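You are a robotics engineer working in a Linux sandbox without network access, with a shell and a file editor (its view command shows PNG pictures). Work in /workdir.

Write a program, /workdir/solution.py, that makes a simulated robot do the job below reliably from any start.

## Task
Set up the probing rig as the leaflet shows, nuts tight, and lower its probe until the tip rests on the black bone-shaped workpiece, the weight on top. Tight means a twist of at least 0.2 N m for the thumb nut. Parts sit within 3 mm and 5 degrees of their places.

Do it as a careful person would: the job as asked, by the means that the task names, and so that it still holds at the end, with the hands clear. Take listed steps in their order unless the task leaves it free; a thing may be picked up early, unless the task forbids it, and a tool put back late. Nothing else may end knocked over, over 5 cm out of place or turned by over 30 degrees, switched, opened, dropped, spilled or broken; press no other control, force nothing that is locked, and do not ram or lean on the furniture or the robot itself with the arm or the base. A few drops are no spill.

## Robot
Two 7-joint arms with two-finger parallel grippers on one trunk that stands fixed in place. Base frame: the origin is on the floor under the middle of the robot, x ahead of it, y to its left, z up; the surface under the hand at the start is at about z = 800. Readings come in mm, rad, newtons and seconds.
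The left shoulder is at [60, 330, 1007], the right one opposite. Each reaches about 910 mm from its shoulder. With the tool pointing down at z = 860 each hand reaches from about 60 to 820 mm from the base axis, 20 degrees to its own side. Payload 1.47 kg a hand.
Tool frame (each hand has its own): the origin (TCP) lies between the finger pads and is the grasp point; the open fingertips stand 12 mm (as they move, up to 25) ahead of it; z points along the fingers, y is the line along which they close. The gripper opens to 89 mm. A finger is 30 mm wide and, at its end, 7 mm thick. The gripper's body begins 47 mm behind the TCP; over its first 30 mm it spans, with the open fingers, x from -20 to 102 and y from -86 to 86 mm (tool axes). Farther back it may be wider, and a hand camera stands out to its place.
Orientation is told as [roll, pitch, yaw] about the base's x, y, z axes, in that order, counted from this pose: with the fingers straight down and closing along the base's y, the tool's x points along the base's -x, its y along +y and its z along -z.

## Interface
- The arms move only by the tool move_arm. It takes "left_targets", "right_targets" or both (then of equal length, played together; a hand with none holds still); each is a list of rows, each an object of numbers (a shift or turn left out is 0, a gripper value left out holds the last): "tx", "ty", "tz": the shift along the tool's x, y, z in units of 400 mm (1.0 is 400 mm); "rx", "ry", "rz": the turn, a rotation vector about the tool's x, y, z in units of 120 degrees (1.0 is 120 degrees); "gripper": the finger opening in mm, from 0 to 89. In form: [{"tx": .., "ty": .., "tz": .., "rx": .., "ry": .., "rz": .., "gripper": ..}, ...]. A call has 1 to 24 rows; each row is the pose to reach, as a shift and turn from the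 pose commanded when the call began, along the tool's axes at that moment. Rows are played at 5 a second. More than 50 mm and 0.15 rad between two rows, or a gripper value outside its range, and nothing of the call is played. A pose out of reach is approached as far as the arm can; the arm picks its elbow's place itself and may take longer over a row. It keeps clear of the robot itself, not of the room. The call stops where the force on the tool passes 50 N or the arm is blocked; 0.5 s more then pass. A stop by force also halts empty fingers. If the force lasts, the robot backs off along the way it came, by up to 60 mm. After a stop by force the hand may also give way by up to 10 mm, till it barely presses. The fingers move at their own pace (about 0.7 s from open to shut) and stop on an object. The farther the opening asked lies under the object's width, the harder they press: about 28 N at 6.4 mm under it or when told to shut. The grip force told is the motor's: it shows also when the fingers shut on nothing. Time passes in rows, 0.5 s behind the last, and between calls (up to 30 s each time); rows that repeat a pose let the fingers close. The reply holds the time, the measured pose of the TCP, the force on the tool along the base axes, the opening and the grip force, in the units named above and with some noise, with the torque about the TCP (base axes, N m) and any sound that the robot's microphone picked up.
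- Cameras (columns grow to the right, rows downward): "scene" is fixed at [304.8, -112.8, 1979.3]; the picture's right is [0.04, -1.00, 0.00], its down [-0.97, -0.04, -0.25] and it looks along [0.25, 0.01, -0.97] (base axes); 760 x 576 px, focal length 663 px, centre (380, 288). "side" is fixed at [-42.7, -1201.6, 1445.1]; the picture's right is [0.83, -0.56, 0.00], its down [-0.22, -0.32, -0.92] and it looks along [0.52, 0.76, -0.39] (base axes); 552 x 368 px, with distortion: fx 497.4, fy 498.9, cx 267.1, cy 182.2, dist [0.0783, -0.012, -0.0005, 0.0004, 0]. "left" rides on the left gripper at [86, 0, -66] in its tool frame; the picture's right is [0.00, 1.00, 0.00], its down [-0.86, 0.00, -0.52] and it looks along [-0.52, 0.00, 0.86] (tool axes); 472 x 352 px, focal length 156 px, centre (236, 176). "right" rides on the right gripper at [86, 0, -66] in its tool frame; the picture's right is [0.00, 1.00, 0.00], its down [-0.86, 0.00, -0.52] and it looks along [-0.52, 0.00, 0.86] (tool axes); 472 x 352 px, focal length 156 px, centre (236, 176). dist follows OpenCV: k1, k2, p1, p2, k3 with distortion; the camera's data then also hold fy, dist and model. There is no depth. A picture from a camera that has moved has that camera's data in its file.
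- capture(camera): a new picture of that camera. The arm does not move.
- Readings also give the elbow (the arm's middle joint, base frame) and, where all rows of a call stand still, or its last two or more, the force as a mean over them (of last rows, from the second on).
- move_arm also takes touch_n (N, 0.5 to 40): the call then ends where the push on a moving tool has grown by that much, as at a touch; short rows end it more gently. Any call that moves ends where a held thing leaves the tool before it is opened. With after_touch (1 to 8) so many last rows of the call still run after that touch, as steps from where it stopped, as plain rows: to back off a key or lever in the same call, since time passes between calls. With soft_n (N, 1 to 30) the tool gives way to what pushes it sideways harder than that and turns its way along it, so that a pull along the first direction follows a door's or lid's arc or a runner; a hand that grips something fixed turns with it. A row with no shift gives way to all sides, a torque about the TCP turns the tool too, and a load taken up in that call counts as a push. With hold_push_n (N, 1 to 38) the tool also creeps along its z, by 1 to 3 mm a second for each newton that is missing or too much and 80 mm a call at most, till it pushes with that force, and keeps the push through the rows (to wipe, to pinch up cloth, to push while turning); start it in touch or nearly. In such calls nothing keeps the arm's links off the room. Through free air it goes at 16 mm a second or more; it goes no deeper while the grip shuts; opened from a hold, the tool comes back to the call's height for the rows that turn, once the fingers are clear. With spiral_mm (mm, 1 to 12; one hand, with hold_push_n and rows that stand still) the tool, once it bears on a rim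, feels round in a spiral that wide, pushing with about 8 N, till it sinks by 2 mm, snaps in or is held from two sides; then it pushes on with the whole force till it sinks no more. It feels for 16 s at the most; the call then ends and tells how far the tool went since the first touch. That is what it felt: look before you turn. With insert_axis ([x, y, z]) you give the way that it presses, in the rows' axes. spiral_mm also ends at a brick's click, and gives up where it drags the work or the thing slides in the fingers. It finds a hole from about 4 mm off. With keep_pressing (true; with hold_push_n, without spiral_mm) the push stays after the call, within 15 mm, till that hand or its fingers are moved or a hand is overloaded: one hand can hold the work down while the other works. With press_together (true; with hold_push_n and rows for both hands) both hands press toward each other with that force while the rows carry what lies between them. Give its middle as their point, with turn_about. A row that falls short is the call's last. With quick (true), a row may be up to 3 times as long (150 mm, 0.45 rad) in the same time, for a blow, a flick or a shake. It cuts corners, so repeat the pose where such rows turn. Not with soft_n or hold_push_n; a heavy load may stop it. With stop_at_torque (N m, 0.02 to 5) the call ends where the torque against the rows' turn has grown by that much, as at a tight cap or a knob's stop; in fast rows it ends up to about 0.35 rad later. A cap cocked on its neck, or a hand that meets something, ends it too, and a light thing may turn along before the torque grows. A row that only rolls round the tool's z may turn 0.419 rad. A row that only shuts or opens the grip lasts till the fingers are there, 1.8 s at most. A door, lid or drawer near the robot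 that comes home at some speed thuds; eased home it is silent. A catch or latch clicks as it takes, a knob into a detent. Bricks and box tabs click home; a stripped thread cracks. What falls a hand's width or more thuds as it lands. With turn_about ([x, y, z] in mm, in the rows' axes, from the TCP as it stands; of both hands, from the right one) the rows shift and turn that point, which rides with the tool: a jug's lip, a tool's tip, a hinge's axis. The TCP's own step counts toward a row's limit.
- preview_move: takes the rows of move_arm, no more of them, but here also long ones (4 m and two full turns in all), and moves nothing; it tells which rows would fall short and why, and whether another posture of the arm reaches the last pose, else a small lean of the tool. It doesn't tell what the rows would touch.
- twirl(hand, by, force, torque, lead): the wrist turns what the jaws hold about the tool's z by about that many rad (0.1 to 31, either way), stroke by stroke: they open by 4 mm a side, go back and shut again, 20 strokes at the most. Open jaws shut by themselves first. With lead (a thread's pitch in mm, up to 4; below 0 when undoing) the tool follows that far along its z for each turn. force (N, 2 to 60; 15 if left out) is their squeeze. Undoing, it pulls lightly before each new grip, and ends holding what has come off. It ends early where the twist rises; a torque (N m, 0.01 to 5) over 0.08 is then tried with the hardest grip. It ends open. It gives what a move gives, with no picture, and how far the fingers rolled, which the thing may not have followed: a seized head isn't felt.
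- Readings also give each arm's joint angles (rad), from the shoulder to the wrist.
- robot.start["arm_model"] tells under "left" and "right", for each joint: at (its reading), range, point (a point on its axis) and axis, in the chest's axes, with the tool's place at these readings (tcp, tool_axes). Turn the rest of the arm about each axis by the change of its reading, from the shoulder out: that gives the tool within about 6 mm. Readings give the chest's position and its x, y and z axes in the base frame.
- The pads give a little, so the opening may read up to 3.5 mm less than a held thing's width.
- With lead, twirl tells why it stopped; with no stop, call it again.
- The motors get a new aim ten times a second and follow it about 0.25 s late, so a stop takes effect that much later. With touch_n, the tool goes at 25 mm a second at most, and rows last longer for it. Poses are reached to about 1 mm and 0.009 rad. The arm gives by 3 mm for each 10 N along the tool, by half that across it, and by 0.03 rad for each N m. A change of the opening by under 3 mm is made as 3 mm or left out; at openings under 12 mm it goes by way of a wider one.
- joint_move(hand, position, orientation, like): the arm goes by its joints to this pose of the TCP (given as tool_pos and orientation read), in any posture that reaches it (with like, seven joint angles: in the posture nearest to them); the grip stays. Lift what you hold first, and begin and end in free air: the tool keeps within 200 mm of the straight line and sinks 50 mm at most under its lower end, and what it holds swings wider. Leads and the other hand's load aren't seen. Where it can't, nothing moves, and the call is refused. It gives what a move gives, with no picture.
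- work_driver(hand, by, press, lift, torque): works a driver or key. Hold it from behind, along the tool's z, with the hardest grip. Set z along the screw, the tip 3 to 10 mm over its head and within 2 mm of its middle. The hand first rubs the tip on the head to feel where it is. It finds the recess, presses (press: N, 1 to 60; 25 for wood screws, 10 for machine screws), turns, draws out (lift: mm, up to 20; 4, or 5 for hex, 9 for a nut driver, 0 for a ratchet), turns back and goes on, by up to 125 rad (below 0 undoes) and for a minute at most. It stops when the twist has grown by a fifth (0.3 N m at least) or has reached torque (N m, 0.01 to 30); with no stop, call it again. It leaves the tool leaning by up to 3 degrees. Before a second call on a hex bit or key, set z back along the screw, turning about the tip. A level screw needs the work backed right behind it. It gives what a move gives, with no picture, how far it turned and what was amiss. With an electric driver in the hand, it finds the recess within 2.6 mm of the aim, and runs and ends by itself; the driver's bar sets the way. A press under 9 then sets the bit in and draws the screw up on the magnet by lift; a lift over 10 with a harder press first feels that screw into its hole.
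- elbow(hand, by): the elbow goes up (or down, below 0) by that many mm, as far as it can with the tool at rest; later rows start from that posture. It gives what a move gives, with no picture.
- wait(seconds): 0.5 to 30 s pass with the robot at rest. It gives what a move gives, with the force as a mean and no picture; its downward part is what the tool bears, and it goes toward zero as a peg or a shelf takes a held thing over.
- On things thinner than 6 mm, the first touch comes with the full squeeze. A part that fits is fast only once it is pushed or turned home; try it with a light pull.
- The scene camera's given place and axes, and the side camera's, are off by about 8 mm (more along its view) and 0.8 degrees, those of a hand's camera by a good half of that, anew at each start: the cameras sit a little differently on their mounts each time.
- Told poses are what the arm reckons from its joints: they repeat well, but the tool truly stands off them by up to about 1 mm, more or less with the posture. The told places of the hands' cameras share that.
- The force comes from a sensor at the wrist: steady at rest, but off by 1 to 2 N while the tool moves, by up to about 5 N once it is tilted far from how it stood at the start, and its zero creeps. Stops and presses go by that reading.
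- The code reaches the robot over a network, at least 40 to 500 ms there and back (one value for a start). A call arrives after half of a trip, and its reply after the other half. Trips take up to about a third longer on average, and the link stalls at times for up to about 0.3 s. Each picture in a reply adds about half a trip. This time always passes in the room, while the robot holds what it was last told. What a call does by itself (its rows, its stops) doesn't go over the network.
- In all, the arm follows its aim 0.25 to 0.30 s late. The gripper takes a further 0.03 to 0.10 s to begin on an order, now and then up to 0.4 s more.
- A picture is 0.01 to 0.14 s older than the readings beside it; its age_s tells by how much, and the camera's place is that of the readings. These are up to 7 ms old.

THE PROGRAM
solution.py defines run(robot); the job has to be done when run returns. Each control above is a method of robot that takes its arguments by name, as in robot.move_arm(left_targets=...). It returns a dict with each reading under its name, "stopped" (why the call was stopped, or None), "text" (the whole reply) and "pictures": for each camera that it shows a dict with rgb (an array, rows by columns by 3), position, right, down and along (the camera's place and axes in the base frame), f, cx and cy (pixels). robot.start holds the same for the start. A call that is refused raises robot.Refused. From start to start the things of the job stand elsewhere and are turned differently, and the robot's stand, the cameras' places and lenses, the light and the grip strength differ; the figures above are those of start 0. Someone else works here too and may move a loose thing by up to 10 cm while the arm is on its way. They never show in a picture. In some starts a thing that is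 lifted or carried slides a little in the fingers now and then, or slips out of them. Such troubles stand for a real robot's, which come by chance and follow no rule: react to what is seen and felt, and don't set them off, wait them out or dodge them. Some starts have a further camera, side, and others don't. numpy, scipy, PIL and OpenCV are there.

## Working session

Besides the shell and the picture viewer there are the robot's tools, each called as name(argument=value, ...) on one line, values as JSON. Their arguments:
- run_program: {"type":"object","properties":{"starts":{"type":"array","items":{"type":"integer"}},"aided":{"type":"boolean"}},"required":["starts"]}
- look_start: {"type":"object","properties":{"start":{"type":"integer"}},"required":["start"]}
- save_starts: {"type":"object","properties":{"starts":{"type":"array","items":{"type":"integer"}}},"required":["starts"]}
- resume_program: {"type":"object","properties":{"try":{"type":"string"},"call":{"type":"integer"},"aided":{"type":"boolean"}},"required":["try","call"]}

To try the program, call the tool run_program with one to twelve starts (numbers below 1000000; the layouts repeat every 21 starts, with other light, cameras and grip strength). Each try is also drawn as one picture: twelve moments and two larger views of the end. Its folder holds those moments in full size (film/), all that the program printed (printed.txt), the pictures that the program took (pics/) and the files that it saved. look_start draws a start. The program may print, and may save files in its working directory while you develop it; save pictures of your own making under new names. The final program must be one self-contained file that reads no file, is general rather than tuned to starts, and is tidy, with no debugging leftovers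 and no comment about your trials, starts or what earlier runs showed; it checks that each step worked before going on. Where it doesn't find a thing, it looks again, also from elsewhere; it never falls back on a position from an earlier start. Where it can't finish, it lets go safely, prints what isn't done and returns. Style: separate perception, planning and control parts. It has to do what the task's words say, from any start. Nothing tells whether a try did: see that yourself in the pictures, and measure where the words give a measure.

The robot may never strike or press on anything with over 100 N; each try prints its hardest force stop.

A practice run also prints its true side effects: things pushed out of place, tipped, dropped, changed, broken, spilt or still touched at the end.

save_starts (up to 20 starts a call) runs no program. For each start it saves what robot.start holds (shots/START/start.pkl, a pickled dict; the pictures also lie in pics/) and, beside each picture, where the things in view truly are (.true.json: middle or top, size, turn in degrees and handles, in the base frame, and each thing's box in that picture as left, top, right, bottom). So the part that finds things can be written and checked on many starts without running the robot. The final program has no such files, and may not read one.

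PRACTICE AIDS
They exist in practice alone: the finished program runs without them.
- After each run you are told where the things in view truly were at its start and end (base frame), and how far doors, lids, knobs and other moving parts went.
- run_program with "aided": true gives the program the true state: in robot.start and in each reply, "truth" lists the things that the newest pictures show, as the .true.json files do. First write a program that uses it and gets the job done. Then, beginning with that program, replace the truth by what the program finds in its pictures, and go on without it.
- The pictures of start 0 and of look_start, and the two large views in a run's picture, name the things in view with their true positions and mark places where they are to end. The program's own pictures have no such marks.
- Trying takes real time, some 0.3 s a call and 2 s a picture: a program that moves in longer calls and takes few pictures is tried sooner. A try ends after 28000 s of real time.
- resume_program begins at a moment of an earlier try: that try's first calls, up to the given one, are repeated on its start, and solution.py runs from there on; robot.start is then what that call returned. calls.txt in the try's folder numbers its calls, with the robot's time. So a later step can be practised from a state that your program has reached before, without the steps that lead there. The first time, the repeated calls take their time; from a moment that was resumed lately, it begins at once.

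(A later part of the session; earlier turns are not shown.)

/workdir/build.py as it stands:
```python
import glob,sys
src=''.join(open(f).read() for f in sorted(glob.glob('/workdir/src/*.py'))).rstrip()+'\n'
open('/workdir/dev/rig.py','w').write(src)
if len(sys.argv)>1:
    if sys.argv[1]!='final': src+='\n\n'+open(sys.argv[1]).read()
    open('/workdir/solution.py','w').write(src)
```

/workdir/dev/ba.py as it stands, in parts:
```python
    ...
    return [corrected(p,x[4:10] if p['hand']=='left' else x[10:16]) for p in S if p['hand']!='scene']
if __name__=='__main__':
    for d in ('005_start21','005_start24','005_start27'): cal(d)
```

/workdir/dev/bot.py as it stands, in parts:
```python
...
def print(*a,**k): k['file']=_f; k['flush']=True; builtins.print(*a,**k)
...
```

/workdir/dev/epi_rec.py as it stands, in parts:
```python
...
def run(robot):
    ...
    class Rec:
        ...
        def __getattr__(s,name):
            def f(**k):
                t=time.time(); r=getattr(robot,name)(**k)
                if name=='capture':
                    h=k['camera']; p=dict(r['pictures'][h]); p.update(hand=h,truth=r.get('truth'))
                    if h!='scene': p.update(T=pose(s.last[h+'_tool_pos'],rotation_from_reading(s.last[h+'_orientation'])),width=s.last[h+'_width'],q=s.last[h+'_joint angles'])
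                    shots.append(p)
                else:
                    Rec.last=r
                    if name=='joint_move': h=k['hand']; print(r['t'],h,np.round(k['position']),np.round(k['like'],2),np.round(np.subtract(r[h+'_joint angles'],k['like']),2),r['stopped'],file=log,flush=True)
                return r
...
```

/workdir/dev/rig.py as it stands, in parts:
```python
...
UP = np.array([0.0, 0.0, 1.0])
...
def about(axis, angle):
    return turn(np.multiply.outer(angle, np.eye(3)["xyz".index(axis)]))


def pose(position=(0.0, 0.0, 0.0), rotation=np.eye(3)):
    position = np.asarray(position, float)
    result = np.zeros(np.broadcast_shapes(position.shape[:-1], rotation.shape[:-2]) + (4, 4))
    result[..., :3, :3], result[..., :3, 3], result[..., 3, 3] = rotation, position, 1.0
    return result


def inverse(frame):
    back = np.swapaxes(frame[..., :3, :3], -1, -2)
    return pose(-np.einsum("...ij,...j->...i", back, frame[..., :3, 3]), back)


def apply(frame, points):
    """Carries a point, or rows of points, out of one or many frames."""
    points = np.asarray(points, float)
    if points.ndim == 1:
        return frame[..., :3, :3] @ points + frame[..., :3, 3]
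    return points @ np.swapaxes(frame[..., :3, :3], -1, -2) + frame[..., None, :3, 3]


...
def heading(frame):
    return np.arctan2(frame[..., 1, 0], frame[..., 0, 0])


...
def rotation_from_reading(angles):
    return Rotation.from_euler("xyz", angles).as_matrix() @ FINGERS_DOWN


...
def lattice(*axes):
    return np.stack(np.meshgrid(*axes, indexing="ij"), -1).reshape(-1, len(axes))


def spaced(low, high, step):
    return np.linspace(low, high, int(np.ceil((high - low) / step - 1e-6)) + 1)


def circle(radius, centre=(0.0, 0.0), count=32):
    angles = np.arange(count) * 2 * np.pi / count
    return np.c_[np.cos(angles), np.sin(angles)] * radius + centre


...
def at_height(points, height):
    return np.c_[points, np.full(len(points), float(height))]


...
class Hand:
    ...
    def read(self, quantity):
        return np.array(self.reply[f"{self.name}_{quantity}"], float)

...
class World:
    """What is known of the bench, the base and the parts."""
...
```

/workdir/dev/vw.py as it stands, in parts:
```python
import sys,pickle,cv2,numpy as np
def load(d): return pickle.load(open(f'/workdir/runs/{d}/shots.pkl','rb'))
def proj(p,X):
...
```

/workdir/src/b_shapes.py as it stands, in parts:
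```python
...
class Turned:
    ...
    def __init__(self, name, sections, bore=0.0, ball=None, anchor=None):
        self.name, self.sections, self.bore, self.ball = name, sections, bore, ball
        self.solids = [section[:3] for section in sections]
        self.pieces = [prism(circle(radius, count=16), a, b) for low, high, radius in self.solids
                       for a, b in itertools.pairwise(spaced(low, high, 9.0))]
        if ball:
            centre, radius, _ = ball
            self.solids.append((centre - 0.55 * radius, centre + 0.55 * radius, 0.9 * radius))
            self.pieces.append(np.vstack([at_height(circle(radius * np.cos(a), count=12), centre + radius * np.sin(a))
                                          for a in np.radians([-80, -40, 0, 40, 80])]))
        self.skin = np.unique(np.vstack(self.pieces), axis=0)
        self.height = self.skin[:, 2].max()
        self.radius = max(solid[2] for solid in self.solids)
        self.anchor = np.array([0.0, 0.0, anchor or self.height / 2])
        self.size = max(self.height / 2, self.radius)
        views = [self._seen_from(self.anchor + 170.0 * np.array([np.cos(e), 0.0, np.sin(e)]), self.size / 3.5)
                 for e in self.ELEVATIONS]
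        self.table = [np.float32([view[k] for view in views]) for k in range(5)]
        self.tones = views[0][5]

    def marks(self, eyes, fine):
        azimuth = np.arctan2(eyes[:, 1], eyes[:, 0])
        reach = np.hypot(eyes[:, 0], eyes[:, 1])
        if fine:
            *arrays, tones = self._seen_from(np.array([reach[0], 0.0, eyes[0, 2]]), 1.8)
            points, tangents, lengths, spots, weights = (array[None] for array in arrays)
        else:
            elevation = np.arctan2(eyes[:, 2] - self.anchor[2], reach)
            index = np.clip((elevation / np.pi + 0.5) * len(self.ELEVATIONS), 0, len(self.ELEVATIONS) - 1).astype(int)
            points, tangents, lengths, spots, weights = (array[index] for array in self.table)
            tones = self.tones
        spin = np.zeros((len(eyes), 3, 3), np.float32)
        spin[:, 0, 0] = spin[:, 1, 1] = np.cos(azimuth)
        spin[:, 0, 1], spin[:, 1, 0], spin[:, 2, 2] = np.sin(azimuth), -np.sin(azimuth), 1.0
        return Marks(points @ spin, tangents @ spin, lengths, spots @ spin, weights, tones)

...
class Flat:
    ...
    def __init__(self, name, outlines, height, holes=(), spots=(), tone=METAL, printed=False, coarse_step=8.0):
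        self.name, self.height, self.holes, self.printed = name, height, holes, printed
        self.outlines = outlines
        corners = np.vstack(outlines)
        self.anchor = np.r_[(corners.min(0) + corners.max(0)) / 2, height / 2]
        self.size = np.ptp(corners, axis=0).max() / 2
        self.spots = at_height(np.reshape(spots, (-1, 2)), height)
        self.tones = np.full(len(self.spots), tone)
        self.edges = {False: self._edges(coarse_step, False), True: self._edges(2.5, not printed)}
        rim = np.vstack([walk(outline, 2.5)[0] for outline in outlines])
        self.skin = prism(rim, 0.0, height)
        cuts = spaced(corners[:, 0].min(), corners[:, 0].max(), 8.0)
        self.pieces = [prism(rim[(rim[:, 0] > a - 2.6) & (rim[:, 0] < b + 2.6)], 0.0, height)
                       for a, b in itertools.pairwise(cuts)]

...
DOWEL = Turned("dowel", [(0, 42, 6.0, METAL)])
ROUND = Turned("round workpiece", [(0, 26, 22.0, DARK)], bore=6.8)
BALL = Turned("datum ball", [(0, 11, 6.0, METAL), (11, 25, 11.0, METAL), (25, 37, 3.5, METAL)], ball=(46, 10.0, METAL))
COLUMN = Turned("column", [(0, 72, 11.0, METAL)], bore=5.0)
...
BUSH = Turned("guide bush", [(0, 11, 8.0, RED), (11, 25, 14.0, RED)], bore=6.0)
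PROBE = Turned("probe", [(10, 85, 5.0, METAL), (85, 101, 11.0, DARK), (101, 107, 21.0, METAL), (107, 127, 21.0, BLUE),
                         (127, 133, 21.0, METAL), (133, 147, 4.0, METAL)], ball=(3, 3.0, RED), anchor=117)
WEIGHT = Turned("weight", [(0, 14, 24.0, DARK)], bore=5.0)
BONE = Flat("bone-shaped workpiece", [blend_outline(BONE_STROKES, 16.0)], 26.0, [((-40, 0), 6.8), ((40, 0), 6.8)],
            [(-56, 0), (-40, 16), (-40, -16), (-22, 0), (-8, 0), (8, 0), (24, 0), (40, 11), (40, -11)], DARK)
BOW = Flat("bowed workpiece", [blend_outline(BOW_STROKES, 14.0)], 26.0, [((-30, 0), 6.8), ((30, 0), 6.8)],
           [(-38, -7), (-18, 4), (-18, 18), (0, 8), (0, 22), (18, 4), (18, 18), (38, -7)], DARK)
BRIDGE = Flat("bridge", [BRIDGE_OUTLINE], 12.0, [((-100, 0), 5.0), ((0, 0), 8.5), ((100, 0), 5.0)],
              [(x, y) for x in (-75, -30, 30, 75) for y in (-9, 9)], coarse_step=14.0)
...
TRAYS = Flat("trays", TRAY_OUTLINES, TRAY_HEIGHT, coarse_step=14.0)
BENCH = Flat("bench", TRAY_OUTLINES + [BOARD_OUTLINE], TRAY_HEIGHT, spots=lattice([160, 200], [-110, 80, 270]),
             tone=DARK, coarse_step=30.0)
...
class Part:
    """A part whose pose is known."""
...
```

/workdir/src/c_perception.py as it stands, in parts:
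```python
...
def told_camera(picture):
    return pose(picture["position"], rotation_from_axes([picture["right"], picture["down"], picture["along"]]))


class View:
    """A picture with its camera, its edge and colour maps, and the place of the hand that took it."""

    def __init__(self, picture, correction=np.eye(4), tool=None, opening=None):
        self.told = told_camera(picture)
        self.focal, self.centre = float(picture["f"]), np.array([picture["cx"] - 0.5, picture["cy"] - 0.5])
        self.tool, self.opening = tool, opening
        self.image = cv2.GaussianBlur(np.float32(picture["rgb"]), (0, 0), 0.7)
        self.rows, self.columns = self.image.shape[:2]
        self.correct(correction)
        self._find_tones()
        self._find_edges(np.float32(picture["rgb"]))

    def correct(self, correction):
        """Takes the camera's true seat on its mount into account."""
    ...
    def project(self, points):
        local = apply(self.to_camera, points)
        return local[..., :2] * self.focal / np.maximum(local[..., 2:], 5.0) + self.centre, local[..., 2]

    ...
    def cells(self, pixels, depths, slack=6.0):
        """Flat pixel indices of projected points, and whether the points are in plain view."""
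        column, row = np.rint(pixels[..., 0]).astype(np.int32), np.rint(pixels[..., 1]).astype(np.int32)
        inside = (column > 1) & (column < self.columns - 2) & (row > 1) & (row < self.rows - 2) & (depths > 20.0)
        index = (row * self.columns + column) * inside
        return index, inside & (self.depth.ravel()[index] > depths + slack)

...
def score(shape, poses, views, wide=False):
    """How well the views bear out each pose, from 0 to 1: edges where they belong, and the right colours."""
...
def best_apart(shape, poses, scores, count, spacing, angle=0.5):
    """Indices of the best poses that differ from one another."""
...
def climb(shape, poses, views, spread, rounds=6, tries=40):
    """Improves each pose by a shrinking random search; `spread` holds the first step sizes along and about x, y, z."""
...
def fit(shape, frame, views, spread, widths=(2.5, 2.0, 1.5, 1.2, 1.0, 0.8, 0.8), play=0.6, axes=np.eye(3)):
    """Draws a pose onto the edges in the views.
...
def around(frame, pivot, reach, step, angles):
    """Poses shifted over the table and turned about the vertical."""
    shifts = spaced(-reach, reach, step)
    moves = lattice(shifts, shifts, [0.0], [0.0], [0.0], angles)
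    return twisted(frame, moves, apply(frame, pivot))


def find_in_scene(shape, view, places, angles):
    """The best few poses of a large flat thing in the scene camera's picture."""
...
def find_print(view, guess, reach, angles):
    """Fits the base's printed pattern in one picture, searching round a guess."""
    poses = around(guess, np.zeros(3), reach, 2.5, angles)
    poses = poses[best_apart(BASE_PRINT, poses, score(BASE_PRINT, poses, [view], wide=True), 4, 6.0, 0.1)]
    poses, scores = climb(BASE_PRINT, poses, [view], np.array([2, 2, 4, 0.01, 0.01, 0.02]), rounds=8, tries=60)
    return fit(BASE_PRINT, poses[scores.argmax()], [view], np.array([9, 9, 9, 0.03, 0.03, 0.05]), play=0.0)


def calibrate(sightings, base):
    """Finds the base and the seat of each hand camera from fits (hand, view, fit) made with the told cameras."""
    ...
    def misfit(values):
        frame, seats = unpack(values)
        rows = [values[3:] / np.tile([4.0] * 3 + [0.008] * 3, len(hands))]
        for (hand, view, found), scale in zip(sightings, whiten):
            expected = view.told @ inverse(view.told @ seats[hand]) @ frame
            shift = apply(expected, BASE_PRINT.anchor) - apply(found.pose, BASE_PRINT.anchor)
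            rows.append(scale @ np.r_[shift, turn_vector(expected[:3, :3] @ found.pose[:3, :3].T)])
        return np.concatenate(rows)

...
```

run_program(starts=[64,66,67,68,69,71,73,77,78,79,81,83], aided=true)

```text
start 64: the program ran to its end; ended at 155 s after 109 calls; force stops 0; side effects: none; picture: runs/008_start64/film.png
truly, at the start (base frame, mm): probing base middle [560.0, 65.0, 858.0], turned -90.0 degrees; locating dowel middle [490.0, 475.0, 827.0], turned -90.0 degrees; locating dowel middle [473.0, 367.0, 827.0], turned 26.0 degrees; locating dowel middle [521.0, 502.0, 827.0], turned -16.0 degrees; locating dowel middle [566.0, 339.0, 827.0], turned -117.0 degrees; locating dowel middle [434.0, 301.0, 806.0], turned 90.0 degrees; bone-shaped workpiece middle [668.0, 462.0, 819.0], turned -121.0 degrees; bowed workpiece middle [628.0, 285.0, 819.0], turned -90.0 degrees; round workpiece middle [561.0, 428.0, 819.0], turned 163.0 degrees; datum ball middle [484.0, 519.0, 828.0], turned 108.0 degrees; bridge column middle [403.0, -319.0, 811.0], turned 92.0 degrees; bridge column middle [588.0, -366.0, 842.0], turned -37.0 degrees; probe bridge middle [635.0, -235.0, 822.0], turned -90.0 degrees; guide bush middle [576.0, -130.0, 818.0], turned -98.0 degrees; plunger probe middle [516.0, -120.0, 830.0], turned 154.0 degrees; probe weight middle [525.0, -388.0, 811.0], turned 47.0 degrees
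truly, at the end (base frame, mm): probing base middle [560.0, 65.0, 858.0], turned -90.0 degrees; locating dowel middle [490.0, 475.0, 827.0], turned -90.0 degrees; locating dowel middle [473.0, 367.0, 827.0], turned 26.0 degrees; locating dowel middle [521.0, 502.0, 827.0], turned -16.0 degrees; locating dowel middle [566.0, 339.0, 827.0], turned -117.0 degrees; locating dowel middle [434.0, 301.0, 806.0], turned 90.0 degrees; bone-shaped workpiece middle [668.0, 462.0, 819.0], turned -121.0 degrees; bowed workpiece middle [628.0, 285.0, 819.0], turned -90.0 degrees; round workpiece middle [561.0, 428.0, 819.0], turned 163.0 degrees; datum ball middle [484.0, 519.0, 828.0], turned 108.0 degrees; bridge column middle [403.0, -319.0, 811.0], turned 92.0 degrees; bridge column middle [588.0, -366.0, 842.0], turned -37.0 degrees; probe bridge middle [635.0, -235.0, 822.0], turned -90.0 degrees; guide bush middle [576.0, -130.0, 818.0], turned -98.0 degrees; plunger probe middle [516.0, -120.0, 830.0], turned 154.0 degrees; probe weight middle [525.0, -388.0, 811.0], turned 47.0 degrees

start 66: the program ran to its end; ended at 177 s after 106 calls; force stops 0; side effects: none; picture: runs/008_start66/film.png
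truly, at the start (base frame, mm): probing base middle [549.0, 13.0, 858.0], turned 7.0 degrees; locating dowel middle [707.0, 318.0, 827.0], turned -42.0 degrees; locating dowel middle [674.0, 318.0, 827.0], turned -72.0 degrees; locating dowel middle [563.0, 365.0, 827.0], turned -73.0 degrees; locating dowel middle [645.0, 379.0, 827.0], turned 11.0 degrees; locating dowel middle [576.0, 317.0, 827.0], turned -88.0 degrees; bone-shaped workpiece middle [642.0, 465.0, 818.0], turned -168.0 degrees; bowed workpiece middle [631.0, 216.0, 819.0], turned 67.0 degrees; round workpiece middle [713.0, 368.0, 819.0], turned -92.0 degrees; datum ball middle [717.0, 193.0, 834.0], turned 51.0 degrees; bridge column middle [545.0, -219.0, 842.0], turned 25.0 degrees; bridge column middle [714.0, -131.0, 836.0], turned -25.0 degrees; probe bridge middle [685.0, -285.0, 822.0], turned -90.0 degrees; guide bush middle [625.0, -374.0, 818.0], turned -93.0 degrees; plunger probe middle [609.0, -216.0, 879.0], turned -90.0 degrees; probe weight middle [498.0, -410.0, 812.0], turned 114.0 degrees
truly, at the end (base frame, mm): probing base middle [549.0, 13.0, 858.0], turned 7.0 degrees; locating dowel middle [707.0, 318.0, 827.0], turned -42.0 degrees; locating dowel middle [674.0, 318.0, 827.0], turned -72.0 degrees; locating dowel middle [563.0, 365.0, 827.0], turned -73.0 degrees; locating dowel middle [645.0, 379.0, 827.0], turned 11.0 degrees; locating dowel middle [576.0, 317.0, 827.0], turned -88.0 degrees; bone-shaped workpiece middle [642.0, 465.0, 818.0], turned -168.0 degrees; bowed workpiece middle [631.0, 216.0, 819.0], turned 67.0 degrees; round workpiece middle [713.0, 368.0, 819.0], turned -92.0 degrees; datum ball middle [717.0, 193.0, 834.0], turned 51.0 degrees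; bridge column middle [545.0, -219.0, 842.0], turned 25.0 degrees; bridge column middle [714.0, -131.0, 836.0], turned -25.0 degrees; probe bridge middle [685.0, -285.0, 822.0], turned -90.0 degrees; guide bush middle [625.0, -374.0, 818.0], turned -93.0 degrees; plunger probe middle [609.0, -216.0, 879.0], turned -90.0 degrees; probe weight middle [498.0, -410.0, 812.0], turned 114.0 degrees

start 67: the program ran to its end; ended at 171 s after 105 calls; force stops 0; side effects: none; picture: runs/008_start67/film.png
truly, at the start (base frame, mm): probing base middle [483.0, 132.0, 858.0], turned -9.0 degrees; locating dowel middle [457.0, 488.0, 827.0], turned 34.0 degrees; locating dowel middle [671.0, 318.0, 821.0], turned 107.0 degrees; locating dowel middle [444.0, 368.0, 821.0], turned 17.0 degrees; locating dowel middle [433.0, 267.0, 806.0], turned 109.0 degrees; locating dowel middle [540.0, 491.0, 827.0], turned 79.0 degrees; bone-shaped workpiece middle [650.0, 517.0, 819.0], turned 93.0 degrees; bowed workpiece middle [545.0, 307.0, 819.0], turned 91.0 degrees; round workpiece middle [544.0, 394.0, 819.0], turned 174.0 degrees; datum ball middle [443.0, 530.0, 828.0], turned 8.0 degrees; bridge column middle [539.0, -251.0, 817.0], turned -144.0 degrees; bridge column middle [541.0, -369.0, 811.0], turned -5.0 degrees; probe bridge middle [635.0, -185.0, 822.0], turned -90.0 degrees; guide bush middle [578.0, -33.0, 813.0], turned 101.0 degrees; plunger probe middle [533.0, -173.0, 824.0], turned -35.0 degrees; probe weight middle [464.0, -303.0, 813.0], turned -114.0 degrees
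truly, at the end (base frame, mm): probing base middle [483.0, 132.0, 858.0], turned -9.0 degrees; locating dowel middle [457.0, 488.0, 827.0], turned 34.0 degrees; locating dowel middle [671.0, 318.0, 821.0], turned 107.0 degrees; locating dowel middle [444.0, 368.0, 821.0], turned 17.0 degrees; locating dowel middle [433.0, 267.0, 806.0], turned 109.0 degrees; locating dowel middle [540.0, 491.0, 827.0], turned 79.0 degrees; bone-shaped workpiece middle [650.0, 517.0, 819.0], turned 93.0 degrees; bowed workpiece middle [545.0, 307.0, 819.0], turned 91.0 degrees; round workpiece middle [544.0, 394.0, 819.0], turned 174.0 degrees; datum ball middle [443.0, 530.0, 828.0], turned 8.0 degrees; bridge column middle [539.0, -251.0, 817.0], turned -144.0 degrees; bridge column middle [541.0, -369.0, 811.0], turned -5.0 degrees; probe bridge middle [635.0, -185.0, 822.0], turned -90.0 degrees; guide bush middle [578.0, -33.0, 813.0], turned 101.0 degrees; plunger probe middle [533.0, -173.0, 824.0], turned -35.0 degrees; probe weight middle [464.0, -303.0, 813.0], turned -114.0 degrees

start 68: the program ran to its end; ended at 170 s after 109 calls; force stops 0; side effects: none; picture: runs/008_start68/film.png
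truly, at the start (base frame, mm): probing base middle [536.0, 73.0, 858.0], turned -90.0 degrees; locating dowel middle [463.0, 298.0, 827.0], turned -1.0 degrees; locating dowel middle [458.0, 330.0, 827.0], turned 27.0 degrees; locating dowel middle [516.0, 207.0, 818.0], turned 137.0 degrees; locating dowel middle [444.0, 452.0, 821.0], turned -81.0 degrees; locating dowel middle [515.0, 331.0, 827.0], turned 141.0 degrees; bone-shaped workpiece middle [630.0, 429.0, 819.0], turned -90.0 degrees; bowed workpiece middle [637.0, 278.0, 819.0], turned 110.0 degrees; round workpiece middle [567.0, 432.0, 819.0], turned 70.0 degrees; datum ball middle [476.0, 561.0, 811.0], turned -176.0 degrees; bridge column middle [422.0, -160.0, 811.0], turned -90.0 degrees; bridge column middle [536.0, -313.0, 842.0], turned 77.0 degrees; probe bridge middle [641.0, -280.0, 822.0], turned 81.0 degrees; guide bush middle [445.0, -297.0, 813.0], turned -179.0 degrees; plunger probe middle [549.0, -259.0, 827.0], turned 73.0 degrees; probe weight middle [440.0, -373.0, 810.0], turned 58.0 degrees
truly, at the end (base frame, mm): probing base middle [536.0, 73.0, 858.0], turned -90.0 degrees; locating dowel middle [463.0, 298.0, 827.0], turned -1.0 degrees; locating dowel middle [458.0, 330.0, 827.0], turned 27.0 degrees; locating dowel middle [516.0, 207.0, 818.0], turned 137.0 degrees; locating dowel middle [444.0, 452.0, 821.0], turned -81.0 degrees; locating dowel middle [515.0, 331.0, 827.0], turned 141.0 degrees; bone-shaped workpiece middle [630.0, 429.0, 819.0], turned -90.0 degrees; bowed workpiece middle [637.0, 278.0, 819.0], turned 110.0 degrees; round workpiece middle [567.0, 432.0, 819.0], turned 70.0 degrees; datum ball middle [476.0, 561.0, 811.0], turned -176.0 degrees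; bridge column middle [422.0, -160.0, 811.0], turned -90.0 degrees; bridge column middle [536.0, -313.0, 842.0], turned 77.0 degrees; probe bridge middle [641.0, -280.0, 822.0], turned 81.0 degrees; guide bush middle [445.0, -297.0, 813.0], turned -179.0 degrees; plunger probe middle [549.0, -259.0, 827.0], turned 73.0 degrees; probe weight middle [440.0, -373.0, 810.0], turned 58.0 degrees

start 69: the program ran to its end; ended at 180 s after 109 calls; force stops 0; side effects: none; picture: runs/008_start69/film.png
truly, at the start (base frame, mm): probing base middle [660.0, -35.0, 858.0], turned -90.0 degrees; locating dowel middle [533.0, 186.0, 806.0], turned -96.0 degrees; locating dowel middle [641.0, 239.0, 827.0], turned 158.0 degrees; locating dowel middle [629.0, 274.0, 827.0], turned 46.0 degrees; locating dowel middle [775.0, 256.0, 821.0], turned -122.0 degrees; locating dowel middle [679.0, 217.0, 827.0], turned 35.0 degrees; bone-shaped workpiece middle [744.0, 353.0, 819.0], turned 151.0 degrees; bowed workpiece middle [728.0, 185.0, 819.0], turned -90.0 degrees; round workpiece middle [562.0, 135.0, 819.0], turned 115.0 degrees; datum ball middle [516.0, 384.0, 811.0], turned -87.0 degrees; bridge column middle [638.0, -356.0, 842.0], turned -128.0 degrees; bridge column middle [513.0, -393.0, 811.0], turned 90.0 degrees; probe bridge middle [735.0, -335.0, 822.0], turned -90.0 degrees; guide bush middle [684.0, -184.0, 813.0], turned -73.0 degrees; plunger probe middle [583.0, -298.0, 827.0], turned 138.0 degrees; probe weight middle [594.0, -485.0, 811.0], turned 10.0 degrees
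truly, at the end (base frame, mm): probing base middle [660.0, -35.0, 858.0], turned -90.0 degrees; locating dowel middle [533.0, 186.0, 806.0], turned -96.0 degrees; locating dowel middle [641.0, 239.0, 827.0], turned 158.0 degrees; locating dowel middle [629.0, 274.0, 827.0], turned 46.0 degrees; locating dowel middle [775.0, 256.0, 821.0], turned -122.0 degrees; locating dowel middle [679.0, 217.0, 827.0], turned 35.0 degrees; bone-shaped workpiece middle [744.0, 353.0, 819.0], turned 151.0 degrees; bowed workpiece middle [728.0, 185.0, 819.0], turned -90.0 degrees; round workpiece middle [562.0, 135.0, 819.0], turned 115.0 degrees; datum ball middle [516.0, 384.0, 811.0], turned -87.0 degrees; bridge column middle [638.0, -356.0, 842.0], turned -128.0 degrees; bridge column middle [513.0, -393.0, 811.0], turned 90.0 degrees; probe bridge middle [735.0, -335.0, 822.0], turned -90.0 degrees; guide bush middle [684.0, -184.0, 813.0], turned -73.0 degrees; plunger probe middle [583.0, -298.0, 827.0], turned 138.0 degrees; probe weight middle [594.0, -485.0, 811.0], turned 10.0 degrees

start 71: the program ran to its end; ended at 188 s after 106 calls; force stops 0; side effects: none; picture: runs/008_start71/film.png
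truly, at the start (base frame, mm): probing base middle [459.0, -83.0, 858.0], turned -157.0 degrees; locating dowel middle [503.0, 393.0, 821.0], turned -68.0 degrees; locating dowel middle [460.0, 284.0, 827.0], turned 141.0 degrees; locating dowel middle [686.0, 250.0, 806.0], turned 90.0 degrees; locating dowel middle [463.0, 54.0, 806.0], turned 163.0 degrees; locating dowel middle [581.0, 206.0, 827.0], turned -145.0 degrees; bone-shaped workpiece middle [621.0, 325.0, 819.0], turned -24.0 degrees; bowed workpiece middle [625.0, 120.0, 819.0], turned -73.0 degrees; round workpiece middle [555.0, 120.0, 819.0], turned -90.0 degrees; datum ball middle [540.0, 189.0, 834.0], turned 27.0 degrees; bridge column middle [651.0, -579.0, 811.0], turned -180.0 degrees; bridge column middle [576.0, -392.0, 842.0], turned 26.0 degrees; probe bridge middle [635.0, -385.0, 822.0], turned -90.0 degrees; guide bush middle [456.0, -403.0, 818.0], turned -21.0 degrees; plunger probe middle [467.0, -335.0, 827.0], turned 97.0 degrees; probe weight middle [468.0, -488.0, 813.0], turned 135.0 degrees
truly, at the end (base frame, mm): probing base middle [459.0, -83.0, 858.0], turned -157.0 degrees; locating dowel middle [503.0, 393.0, 821.0], turned -68.0 degrees; locating dowel middle [460.0, 284.0, 827.0], turned 141.0 degrees; locating dowel middle [686.0, 250.0, 806.0], turned 90.0 degrees; locating dowel middle [463.0, 54.0, 806.0], turned 163.0 degrees; locating dowel middle [581.0, 206.0, 827.0], turned -145.0 degrees; bone-shaped workpiece middle [621.0, 325.0, 819.0], turned -24.0 degrees; bowed workpiece middle [625.0, 120.0, 819.0], turned -73.0 degrees; round workpiece middle [555.0, 120.0, 819.0], turned -90.0 degrees; datum ball middle [540.0, 189.0, 834.0], turned 27.0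 degrees; bridge column middle [651.0, -579.0, 811.0], turned -180.0 degrees; bridge column middle [576.0, -392.0, 842.0], turned 26.0 degrees; probe bridge middle [635.0, -385.0, 822.0], turned -90.0 degrees; guide bush middle [456.0, -403.0, 818.0], turned -21.0 degrees; plunger probe middle [467.0, -335.0, 827.0], turned 97.0 degrees; probe weight middle [468.0, -488.0, 813.0], turned 135.0 degrees

start 73: the program ran to its end; ended at 152 s after 103 calls; force stops 0; side effects: none; picture: runs/008_start73/film.png
truly, at the start (base frame, mm): probing base middle [578.0, -23.0, 858.0], turned 180.0 degrees; locating dowel middle [724.0, 259.0, 821.0], turned -112.0 degrees; locating dowel middle [531.0, 403.0, 827.0], turned 3.0 degrees; locating dowel middle [508.0, 304.0, 827.0], turned -71.0 degrees; locating dowel middle [506.0, 131.0, 827.0], turned 155.0 degrees; locating dowel middle [484.0, 205.0, 806.0], turned -105.0 degrees; bone-shaped workpiece middle [617.0, 390.0, 819.0], turned -143.0 degrees; bowed workpiece middle [678.0, 185.0, 819.0], turned -90.0 degrees; round workpiece middle [582.0, 187.0, 819.0], turned 158.0 degrees; datum ball middle [597.0, 253.0, 834.0], turned 8.0 degrees; bridge column middle [493.0, -486.0, 836.0], turned 1.0 degrees; bridge column middle [446.0, -251.0, 811.0], turned -92.0 degrees; probe bridge middle [685.0, -335.0, 822.0], turned -90.0 degrees; guide bush middle [586.0, -209.0, 818.0], turned 29.0 degrees; plunger probe middle [598.0, -318.0, 827.0], turned 126.0 degrees; probe weight middle [511.0, -362.0, 813.0], turned -99.0 degrees
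truly, at the end (base frame, mm): probing base middle [578.0, -23.0, 858.0], turned 180.0 degrees; locating dowel middle [724.0, 259.0, 821.0], turned -112.0 degrees; locating dowel middle [531.0, 403.0, 827.0], turned 3.0 degrees; locating dowel middle [508.0, 304.0, 827.0], turned -71.0 degrees; locating dowel middle [506.0, 131.0, 827.0], turned 155.0 degrees; locating dowel middle [484.0, 205.0, 806.0], turned -105.0 degrees; bone-shaped workpiece middle [617.0, 390.0, 819.0], turned -143.0 degrees; bowed workpiece middle [678.0, 185.0, 819.0], turned -90.0 degrees; round workpiece middle [582.0, 187.0, 819.0], turned 158.0 degrees; datum ball middle [597.0, 253.0, 834.0], turned 8.0 degrees; bridge column middle [493.0, -486.0, 836.0], turned 1.0 degrees; bridge column middle [446.0, -251.0, 811.0], turned -92.0 degrees; probe bridge middle [685.0, -335.0, 822.0], turned -90.0 degrees; guide bush middle [586.0, -209.0, 818.0], turned 29.0 degrees; plunger probe middle [598.0, -318.0, 827.0], turned 126.0 degrees; probe weight middle [511.0, -362.0, 813.0], turned -99.0 degrees

start 77: the program ran to its end; ended at 162 s after 108 calls; force stops 0; side effects: none; picture: runs/008_start77/film.png
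truly, at the start (base frame, mm): probing base middle [660.0, 65.0, 858.0], turned -90.0 degrees; locating dowel middle [596.0, 396.0, 827.0], turned 93.0 degrees; locating dowel middle [664.0, 512.0, 821.0], turned -95.0 degrees; locating dowel middle [721.0, 515.0, 821.0], turned 118.0 degrees; locating dowel middle [670.0, 206.0, 815.0], turned -174.0 degrees; locating dowel middle [562.0, 511.0, 821.0], turned 158.0 degrees; bone-shaped workpiece middle [730.0, 429.0, 819.0], turned -90.0 degrees; bowed workpiece middle [728.0, 285.0, 819.0], turned -90.0 degrees; round workpiece middle [642.0, 463.0, 819.0], turned -142.0 degrees; datum ball middle [581.0, 197.0, 819.0], turned 82.0 degrees; bridge column middle [675.0, -96.0, 842.0], turned -23.0 degrees; bridge column middle [511.0, -141.0, 811.0], turned 91.0 degrees; probe bridge middle [735.0, -235.0, 822.0], turned -90.0 degrees; guide bush middle [556.0, -275.0, 818.0], turned 164.0 degrees; plunger probe middle [665.0, -276.0, 827.0], turned 40.0 degrees; probe weight middle [655.0, -363.0, 813.0], turned -108.0 degrees
truly, at the end (base frame, mm): probing base middle [660.0, 65.0, 858.0], turned -90.0 degrees; locating dowel middle [596.0, 396.0, 827.0], turned 93.0 degrees; locating dowel middle [664.0, 512.0, 821.0], turned -95.0 degrees; locating dowel middle [721.0, 515.0, 821.0], turned 118.0 degrees; locating dowel middle [670.0, 206.0, 815.0], turned -174.0 degrees; locating dowel middle [562.0, 511.0, 821.0], turned 158.0 degrees; bone-shaped workpiece middle [730.0, 429.0, 819.0], turned -90.0 degrees; bowed workpiece middle [728.0, 285.0, 819.0], turned -90.0 degrees; round workpiece middle [642.0, 463.0, 819.0], turned -142.0 degrees; datum ball middle [581.0, 197.0, 819.0], turned 82.0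 degrees; bridge column middle [675.0, -96.0, 842.0], turned -23.0 degrees; bridge column middle [511.0, -141.0, 811.0], turned 91.0 degrees; probe bridge middle [735.0, -235.0, 822.0], turned -90.0 degrees; guide bush middle [556.0, -275.0, 818.0], turned 164.0 degrees; plunger probe middle [665.0, -276.0, 827.0], turned 40.0 degrees; probe weight middle [655.0, -363.0, 813.0], turned -108.0 degrees

start 78: the program ran to its end; ended at 152 s after 105 calls; force stops 0; side effects: none; picture: runs/008_start78/film.png
truly, at the start (base frame, mm): probing base middle [570.0, 17.0, 858.0], turned -169.0 degrees; locating dowel middle [590.0, 393.0, 827.0], turned -118.0 degrees; locating dowel middle [594.0, 342.0, 827.0], turned 52.0 degrees; locating dowel middle [669.0, 180.0, 827.0], turned 4.0 degrees; locating dowel middle [575.0, 432.0, 827.0], turned 144.0 degrees; locating dowel middle [636.0, 333.0, 827.0], turned 116.0 degrees; bone-shaped workpiece middle [759.0, 441.0, 819.0], turned -28.0 degrees; bowed workpiece middle [728.0, 235.0, 819.0], turned -90.0 degrees; round workpiece middle [642.0, 270.0, 819.0], turned -97.0 degrees; datum ball middle [642.0, 383.0, 834.0], turned 54.0 degrees; bridge column middle [634.0, -265.0, 842.0], turned -129.0 degrees; bridge column middle [689.0, -260.0, 842.0], turned -93.0 degrees; probe bridge middle [735.0, -285.0, 822.0], turned -90.0 degrees; guide bush middle [533.0, -322.0, 813.0], turned -92.0 degrees; plunger probe middle [654.0, -199.0, 827.0], turned 138.0 degrees; probe weight middle [558.0, -230.0, 813.0], turned 161.0 degrees
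truly, at the end (base frame, mm): probing base middle [570.0, 17.0, 858.0], turned -169.0 degrees; locating dowel middle [590.0, 393.0, 827.0], turned -118.0 degrees; locating dowel middle [594.0, 342.0, 827.0], turned 52.0 degrees; locating dowel middle [669.0, 180.0, 827.0], turned 4.0 degrees; locating dowel middle [575.0, 432.0, 827.0], turned 144.0 degrees; locating dowel middle [636.0, 333.0, 827.0], turned 116.0 degrees; bone-shaped workpiece middle [759.0, 441.0, 819.0], turned -28.0 degrees; bowed workpiece middle [728.0, 235.0, 819.0], turned -90.0 degrees; round workpiece middle [642.0, 270.0, 819.0], turned -97.0 degrees; datum ball middle [642.0, 383.0, 834.0], turned 54.0 degrees; bridge column middle [634.0, -265.0, 842.0], turned -129.0 degrees; bridge column middle [689.0, -260.0, 842.0], turned -93.0 degrees; probe bridge middle [735.0, -285.0, 822.0], turned -90.0 degrees; guide bush middle [533.0, -322.0, 813.0], turned -92.0 degrees; plunger probe middle [654.0, -199.0, 827.0], turned 138.0 degrees; probe weight middle [558.0, -230.0, 813.0], turned 161.0 degrees

start 79: the program ran to its end; ended at 155 s after 107 calls; force stops 0; side effects: none; picture: runs/008_start79/film.png
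truly, at the start (base frame, mm): probing base middle [660.0, -35.0, 858.0], turned -90.0 degrees; locating dowel middle [661.0, 387.0, 827.0], turned -77.0 degrees; locating dowel middle [559.0, 244.0, 827.0], turned -135.0 degrees; locating dowel middle [760.0, 119.0, 821.0], turned -37.0 degrees; locating dowel middle [616.0, 387.0, 827.0], turned -125.0 degrees; locating dowel middle [644.0, 340.0, 827.0], turned 33.0 degrees; bone-shaped workpiece middle [756.0, 382.0, 819.0], turned -106.0 degrees; bowed workpiece middle [728.0, 185.0, 819.0], turned -90.0 degrees; round workpiece middle [641.0, 248.0, 819.0], turned 126.0 degrees; datum ball middle [570.0, 415.0, 828.0], turned 176.0 degrees; bridge column middle [541.0, -299.0, 836.0], turned -8.0 degrees; bridge column middle [557.0, -228.0, 842.0], turned 45.0 degrees; probe bridge middle [735.0, -335.0, 822.0], turned -90.0 degrees; guide bush middle [524.0, -380.0, 814.0], turned 90.0 degrees; plunger probe middle [667.0, -332.0, 827.0], turned 143.0 degrees; probe weight middle [590.0, -435.0, 813.0], turned -90.0 degrees
truly, at the end (base frame, mm): probing base middle [660.0, -35.0, 858.0], turned -90.0 degrees; locating dowel middle [661.0, 387.0, 827.0], turned -77.0 degrees; locating dowel middle [559.0, 244.0, 827.0], turned -135.0 degrees; locating dowel middle [760.0, 119.0, 821.0], turned -37.0 degrees; locating dowel middle [616.0, 387.0, 827.0], turned -125.0 degrees; locating dowel middle [644.0, 340.0, 827.0], turned 33.0 degrees; bone-shaped workpiece middle [756.0, 382.0, 819.0], turned -106.0 degrees; bowed workpiece middle [728.0, 185.0, 819.0], turned -90.0 degrees; round workpiece middle [641.0, 248.0, 819.0], turned 126.0 degrees; datum ball middle [570.0, 415.0, 828.0], turned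 176.0 degrees; bridge column middle [541.0, -299.0, 836.0], turned -8.0 degrees; bridge column middle [557.0, -228.0, 842.0], turned 45.0 degrees; probe bridge middle [735.0, -335.0, 822.0], turned -90.0 degrees; guide bush middle [524.0, -380.0, 814.0], turned 90.0 degrees; plunger probe middle [667.0, -332.0, 827.0], turned 143.0 degrees; probe weight middle [590.0, -435.0, 813.0], turned -90.0 degrees

start 81: the program ran to its end; ended at 145 s after 106 calls; force stops 0; side effects: none; picture: runs/008_start81/film.png
truly, at the start (base frame, mm): probing base middle [535.0, -26.0, 858.0], turned -92.0 degrees; locating dowel middle [604.0, 419.0, 821.0], turned 164.0 degrees; locating dowel middle [470.0, 240.0, 827.0], turned 129.0 degrees; locating dowel middle [464.0, 364.0, 827.0], turned 104.0 degrees; locating dowel middle [493.0, 346.0, 827.0], turned 176.0 degrees; locating dowel middle [553.0, 253.0, 827.0], turned 27.0 degrees; bone-shaped workpiece middle [630.0, 329.0, 819.0], turned -90.0 degrees; bowed workpiece middle [628.0, 185.0, 819.0], turned -90.0 degrees; round workpiece middle [541.0, 325.0, 819.0], turned 25.0 degrees; datum ball middle [547.0, 390.0, 834.0], turned 61.0 degrees; bridge column middle [586.0, -379.0, 842.0], turned -106.0 degrees; bridge column middle [497.0, -295.0, 842.0], turned 145.0 degrees; probe bridge middle [631.0, -333.0, 822.0], turned -92.0 degrees; guide bush middle [623.0, -165.0, 814.0], turned -174.0 degrees; plunger probe middle [491.0, -222.0, 827.0], turned -146.0 degrees; probe weight middle [525.0, -478.0, 812.0], turned 132.0 degrees
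truly, at the end (base frame, mm): probing base middle [535.0, -26.0, 858.0], turned -92.0 degrees; locating dowel middle [604.0, 419.0, 821.0], turned 164.0 degrees; locating dowel middle [470.0, 240.0, 827.0], turned 129.0 degrees; locating dowel middle [464.0, 364.0, 827.0], turned 104.0 degrees; locating dowel middle [493.0, 346.0, 827.0], turned 176.0 degrees; locating dowel middle [553.0, 253.0, 827.0], turned 27.0 degrees; bone-shaped workpiece middle [630.0, 329.0, 819.0], turned -90.0 degrees; bowed workpiece middle [628.0, 185.0, 819.0], turned -90.0 degrees; round workpiece middle [541.0, 325.0, 819.0], turned 25.0 degrees; datum ball middle [547.0, 390.0, 834.0], turned 61.0 degrees; bridge column middle [586.0, -379.0, 842.0], turned -106.0 degrees; bridge column middle [497.0, -295.0, 842.0], turned 145.0 degrees; probe bridge middle [631.0, -333.0, 822.0], turned -92.0 degrees; guide bush middle [623.0, -165.0, 814.0], turned -174.0 degrees; plunger probe middle [491.0, -222.0, 827.0], turned -146.0 degrees; probe weight middle [525.0, -478.0, 812.0], turned 132.0 degrees

start 83: the program ran to its end; ended at 165 s after 106 calls; force stops 0; side effects: none; picture: runs/008_start83/film.png
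truly, at the start (base frame, mm): probing base middle [670.0, 26.0, 858.0], turned -87.0 degrees; locating dowel middle [541.0, 187.0, 821.0], turned 77.0 degrees; locating dowel middle [564.0, 325.0, 827.0], turned 156.0 degrees; locating dowel middle [632.0, 189.0, 827.0], turned -174.0 degrees; locating dowel middle [681.0, 308.0, 827.0], turned -156.0 degrees; locating dowel middle [617.0, 477.0, 806.0], turned -1.0 degrees; bone-shaped workpiece middle [730.0, 379.0, 819.0], turned -90.0 degrees; bowed workpiece middle [738.0, 224.0, 819.0], turned 103.0 degrees; round workpiece middle [657.0, 401.0, 819.0], turned 157.0 degrees; datum ball middle [549.0, 281.0, 828.0], turned -65.0 degrees; bridge column middle [698.0, -308.0, 842.0], turned 142.0 degrees; bridge column middle [611.0, -414.0, 842.0], turned 127.0 degrees; probe bridge middle [769.0, -373.0, 815.0], turned 88.0 degrees; guide bush middle [647.0, -277.0, 818.0], turned -69.0 degrees; plunger probe middle [659.0, -216.0, 879.0], turned -90.0 degrees; probe weight middle [545.0, -379.0, 811.0], turned -180.0 degrees
truly, at the end (base frame, mm): probing base middle [670.0, 26.0, 858.0], turned -87.0 degrees; locating dowel middle [541.0, 187.0, 821.0], turned 77.0 degrees; locating dowel middle [564.0, 325.0, 827.0], turned 156.0 degrees; locating dowel middle [632.0, 189.0, 827.0], turned -174.0 degrees; locating dowel middle [681.0, 308.0, 827.0], turned -156.0 degrees; locating dowel middle [617.0, 477.0, 806.0], turned -1.0 degrees; bone-shaped workpiece middle [730.0, 379.0, 819.0], turned -90.0 degrees; bowed workpiece middle [738.0, 224.0, 819.0], turned 103.0 degrees; round workpiece middle [657.0, 401.0, 819.0], turned 157.0 degrees; datum ball middle [549.0, 281.0, 828.0], turned -65.0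 degrees; bridge column middle [698.0, -308.0, 842.0], turned 142.0 degrees; bridge column middle [611.0, -414.0, 842.0], turned 127.0 degrees; probe bridge middle [769.0, -373.0, 815.0], turned 88.0 degrees; guide bush middle [647.0, -277.0, 818.0], turned -69.0 degrees; plunger probe middle [659.0, -216.0, 879.0], turned -90.0 degrees; probe weight middle [545.0, -379.0, 811.0], turned -180.0 degrees
```

```bash
cd /workdir
python3 - <<'E'
p='/workdir/src/c_perception.py'; s=open(p).read()
s=s.replace('''    def __init__(self, picture, correction=np.eye(4), tool=None, opening=None):
        self.told = told_camera(picture)
''','''    def __init__(self, picture, told, correction=np.eye(4), tool=None, opening=None):
        self.told = told
''')
s=s.replace("np.tile([4.0] * 3 + [0.008] * 3, len(hands))","np.tile([8.0] * 3 + [0.012] * 3, len(hands))")
s=s.replace('''        self.edges = {False:''','''        self.near = [cv2.dilate(np.uint8(tone).reshape(crest.shape), np.ones((9, 9))).ravel()
                     for tone in (strength > 0.35, *self.tones[1:])]
        self.edges = {False:''')
s+='''def resting_poses(shape, places, rotations):
    """The shape in each rotation with its anchor over each place and its lowest point at that place's height."""
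    turned = shape.anchor @ np.swapaxes(rotations, 1, 2)
    turned[:, 2] = np.min(rotations[:, 2] @ shape.skin.T, 1)
    return pose(places[:, None] - turned, rotations).reshape(-1, 4, 4)


def likely_places(shape, views, places, height):
    """The places over which most views show the shape's colour or, for bare metal, some edge."""
    points = places + height * UP
    hits, looks = np.zeros((2, len(places)))
    for view in views:
        index, seen = view.cells(*view.project(points))
        seen &= np.linalg.norm(points - view.eye, axis=1) < 330.0
        hits += seen * view.near[shape.tone][index]
        looks += seen
    return places[hits > 0.55 * looks + 0.3]


def overlap(first, second):
    """Whether two parts would take up the same room."""
    if np.linalg.norm(first.centre - second.centre) > 2.0 * (first.shape.size + second.shape.size):
        return False
    return any(np.any(one.shape.contains(apply(inverse(one.pose) @ other.pose, other.shape.core)))
               for one, other in ((first, second), (second, first)))


def refine(shape, frame, views):
    return fit(shape, frame, views, np.array([3.0] * 3 + [min(0.15, 3.0 / shape.size)] * 3))


def find_parts(shape, views, places, rotations, count):
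    """Candidates for a part that rests at one of the places in about one of the rotations."""
    height = np.median(apply(resting_poses(shape, np.zeros((1, 3)), rotations), shape.anchor)[:, 2])
    poses = resting_poses(shape, likely_places(shape, views, places, height), rotations)
    if not len(poses):
        return []
    poses = poses[best_apart(shape, poses, score(shape, poses, views, wide=True), 10 + 4 * count, 7.0)]
    poses, scores = climb(shape, poses, views, np.array([2.0] * 3 + [min(0.15, 4.0 / shape.size)] * 3))
    fits = [refine(shape, poses[k], views) for k in best_apart(shape, poses, scores, count + 2, 7.0)]
    scores = score(shape, np.array([found.pose for found in fits]), views)
    return [Part(shape, found.pose, float(np.sqrt(found.support * value))) for found, value in zip(fits, scores)]


'''
open(p,'w').write(s)

p='/workdir/src/b_shapes.py'; s=open(p).read()
s=s.replace('''        self.size = max(self.height / 2, self.radius)
''','''        self.size = max(self.height / 2, self.radius)
        self.tone = max(section[3] for section in sections)
        self.core = np.vstack([at_height(circle(0.6 * radius, count=4), z) for low, high, radius in self.solids
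                               for z in spaced(low + 2.0, high - 2.0, 6.0)])
''')
s=s.replace('''    def marks(self, eyes, fine):
        azimuth''','''    def contains(self, points):
        radii, heights = np.hypot(points[:, 0], points[:, 1]), points[:, 2]
        return np.any([(heights > low) & (heights < high) & (radii < radius) for low, high, radius in self.solids], 0)

    def marks(self, eyes, fine):
        azimuth''')
s=s.replace('''        self.tones = np.full(len(self.spots), tone)
''','''        self.tone, self.tones = tone, np.full(len(self.spots), tone)
        self.core = self.spots - height / 2 * UP
''')
s=s.replace('''    def marks(self, eyes, fine):
        edges =''','''    def contains(self, points):
        outline = np.float32(self.outlines[0])
        return np.array([0.0 < z < self.height and cv2.pointPolygonTest(outline, (x, y), False) > 0
                         for x, y, z in points.tolist()])

    def marks(self, eyes, fine):
        edges =''')
open(p,'w').write(s)
E
python3 build.py; cd dev; cat > data.py <<'E'
from rig import *
import rig,pickle,os,glob,time
np.set_printoptions(precision=2,suppress=True,linewidth=200)
RUNS=sorted(os.path.basename(d) for d in glob.glob('/workdir/runs/00[78]_*'))
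NAMES={'locating dowel':DOWEL,'bone-shaped workpiece':BONE,'bowed workpiece':BOW,'round workpiece':ROUND,'datum ball':BALL,'bridge column':COLUMN,'probe bridge':BRIDGE,'guide bush':BUSH,'plunger probe':PROBE,'probe weight':WEIGHT}
def get(d):
    S=pickle.load(open(f'/workdir/runs/{d}/shots.pkl','rb')); st=pickle.load(open(f'/workdir/runs/{d}/start.pkl','rb'))
    truth={}
    for p in S:
        for t in p['truth']: 
            if not any(u['name']==t['name'] and np.linalg.norm(np.subtract(u['centre'],t['centre']))<3 for u in truth.values()): truth[len(truth)]=t
    truth=list(truth.values())
    M={h:inverse(pose(st[h+'_tool_pos'],rotation_from_reading(st[h+'_orientation'])))@told_camera(st['pictures'][h]) for h in('left','right')}
    V=[]
    for p in S[1:]:
        v=View(p,p['T']@M[p['hand']],tool=p['T'],opening=p['width']); v.hand=p['hand']; v.rgb=p['rgb']; V.append(v)
    f=f'/workdir/runs/{d}/cal.pkl'
    if not os.path.exists(f):
        th=[t for t in truth if 'base' in t['name']][0]; B=pose([*th['centre'][:2],818],about('z',np.radians(th['yaw'])))
        sight=[(h,v,find_print(v,B,20,np.radians([0.]))) for h in M for v in [v for v in V if v.hand==h][:6]]
        base,seats=calibrate(sight,B)
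        for v in V: v.correct(seats[v.hand])
        scene=View(S[0],told_camera(S[0]))
        bench=find_in_scene(BENCH,scene,lattice(np.arange(450.0, 850.0, 6.0), np.arange(-250.0, 250.0, 6.0), [800.]), np.radians(np.arange(-9.0, 9.1, 1.5)))[0]; bench[2,3]=800
        P=around(bench,np.zeros(3),42,3,np.radians(np.arange(-3,3.1,.75))); P=P[score(TRAYS,P,V,True).argmax()]
        g=fit(TRAYS,P,V,np.array([3,3,.5,1e-5,1e-5,.02])); print(d,'bench',g.pose[:3,3],np.degrees(heading(g.pose)),g.support,np.round([x[2].support for x in sight],2).min())
        pickle.dump((base,seats,g.pose),open(f,'wb'))
    base,seats,bench=pickle.load(open(f,'rb'))
    for v in V: v.correct(seats[v.hand])
    w=World(); w.base,w.bench=base,bench
    return w,V,truth
if __name__=='__main__':
    for d in RUNS: get(d)
E
time python3 data.py
```

```text
007_start42 bench [661.61 -29.26 799.42] 0.4423329762982228 0.5012629871383644 0.84
007_start49 bench [709.31  65.64 799.66] 0.037728465210612176 0.6559375838538802 0.84
008_start64 bench [560.07  65.43 799.69] 0.19954759199752725 0.6221018002082539 0.71
008_start66 bench [611.14  14.46 799.58] -0.23995969375576473 0.49914306642436185 0.8
008_start67 bench [560.42 114.83 799.66] -0.015145533799149572 0.6480724109348969 0.84
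008_start68 bench [561.13  40.15 799.55] 0.18700746497551674 0.4921169828337741 0.84
008_start69 bench [660.11 -35.05 799.63] 0.06154159822150593 0.5934907844279387 0.7
008_start71 bench [559.32 -85.1  799.61] 0.03620637161042746 0.685274818654017 0.86
008_start73 bench [610.   -34.41 799.49] 0.05600891352387907 0.6756331567062538 0.84
008_start77 bench [660.29  65.05 799.4 ] -0.1115959986469004 0.6302220484488225 0.8
008_start78 bench [659.77  15.22 799.57] -0.008524855993234572 0.6641073566731157 0.87
008_start79 bench [659.91 -34.82 799.64] -0.0983466923478688 0.6889307815586933 0.85
008_start81 bench [558.79 -32.82 799.2 ] -0.00816117893843339 0.5936761641894363 0.88
008_start83 bench [660.35  15.14 799.75] -0.03501039090305503 0.647910593294549 0.78
real	1m4.010s
user	1m3.635s
sys	0m1.069s
```

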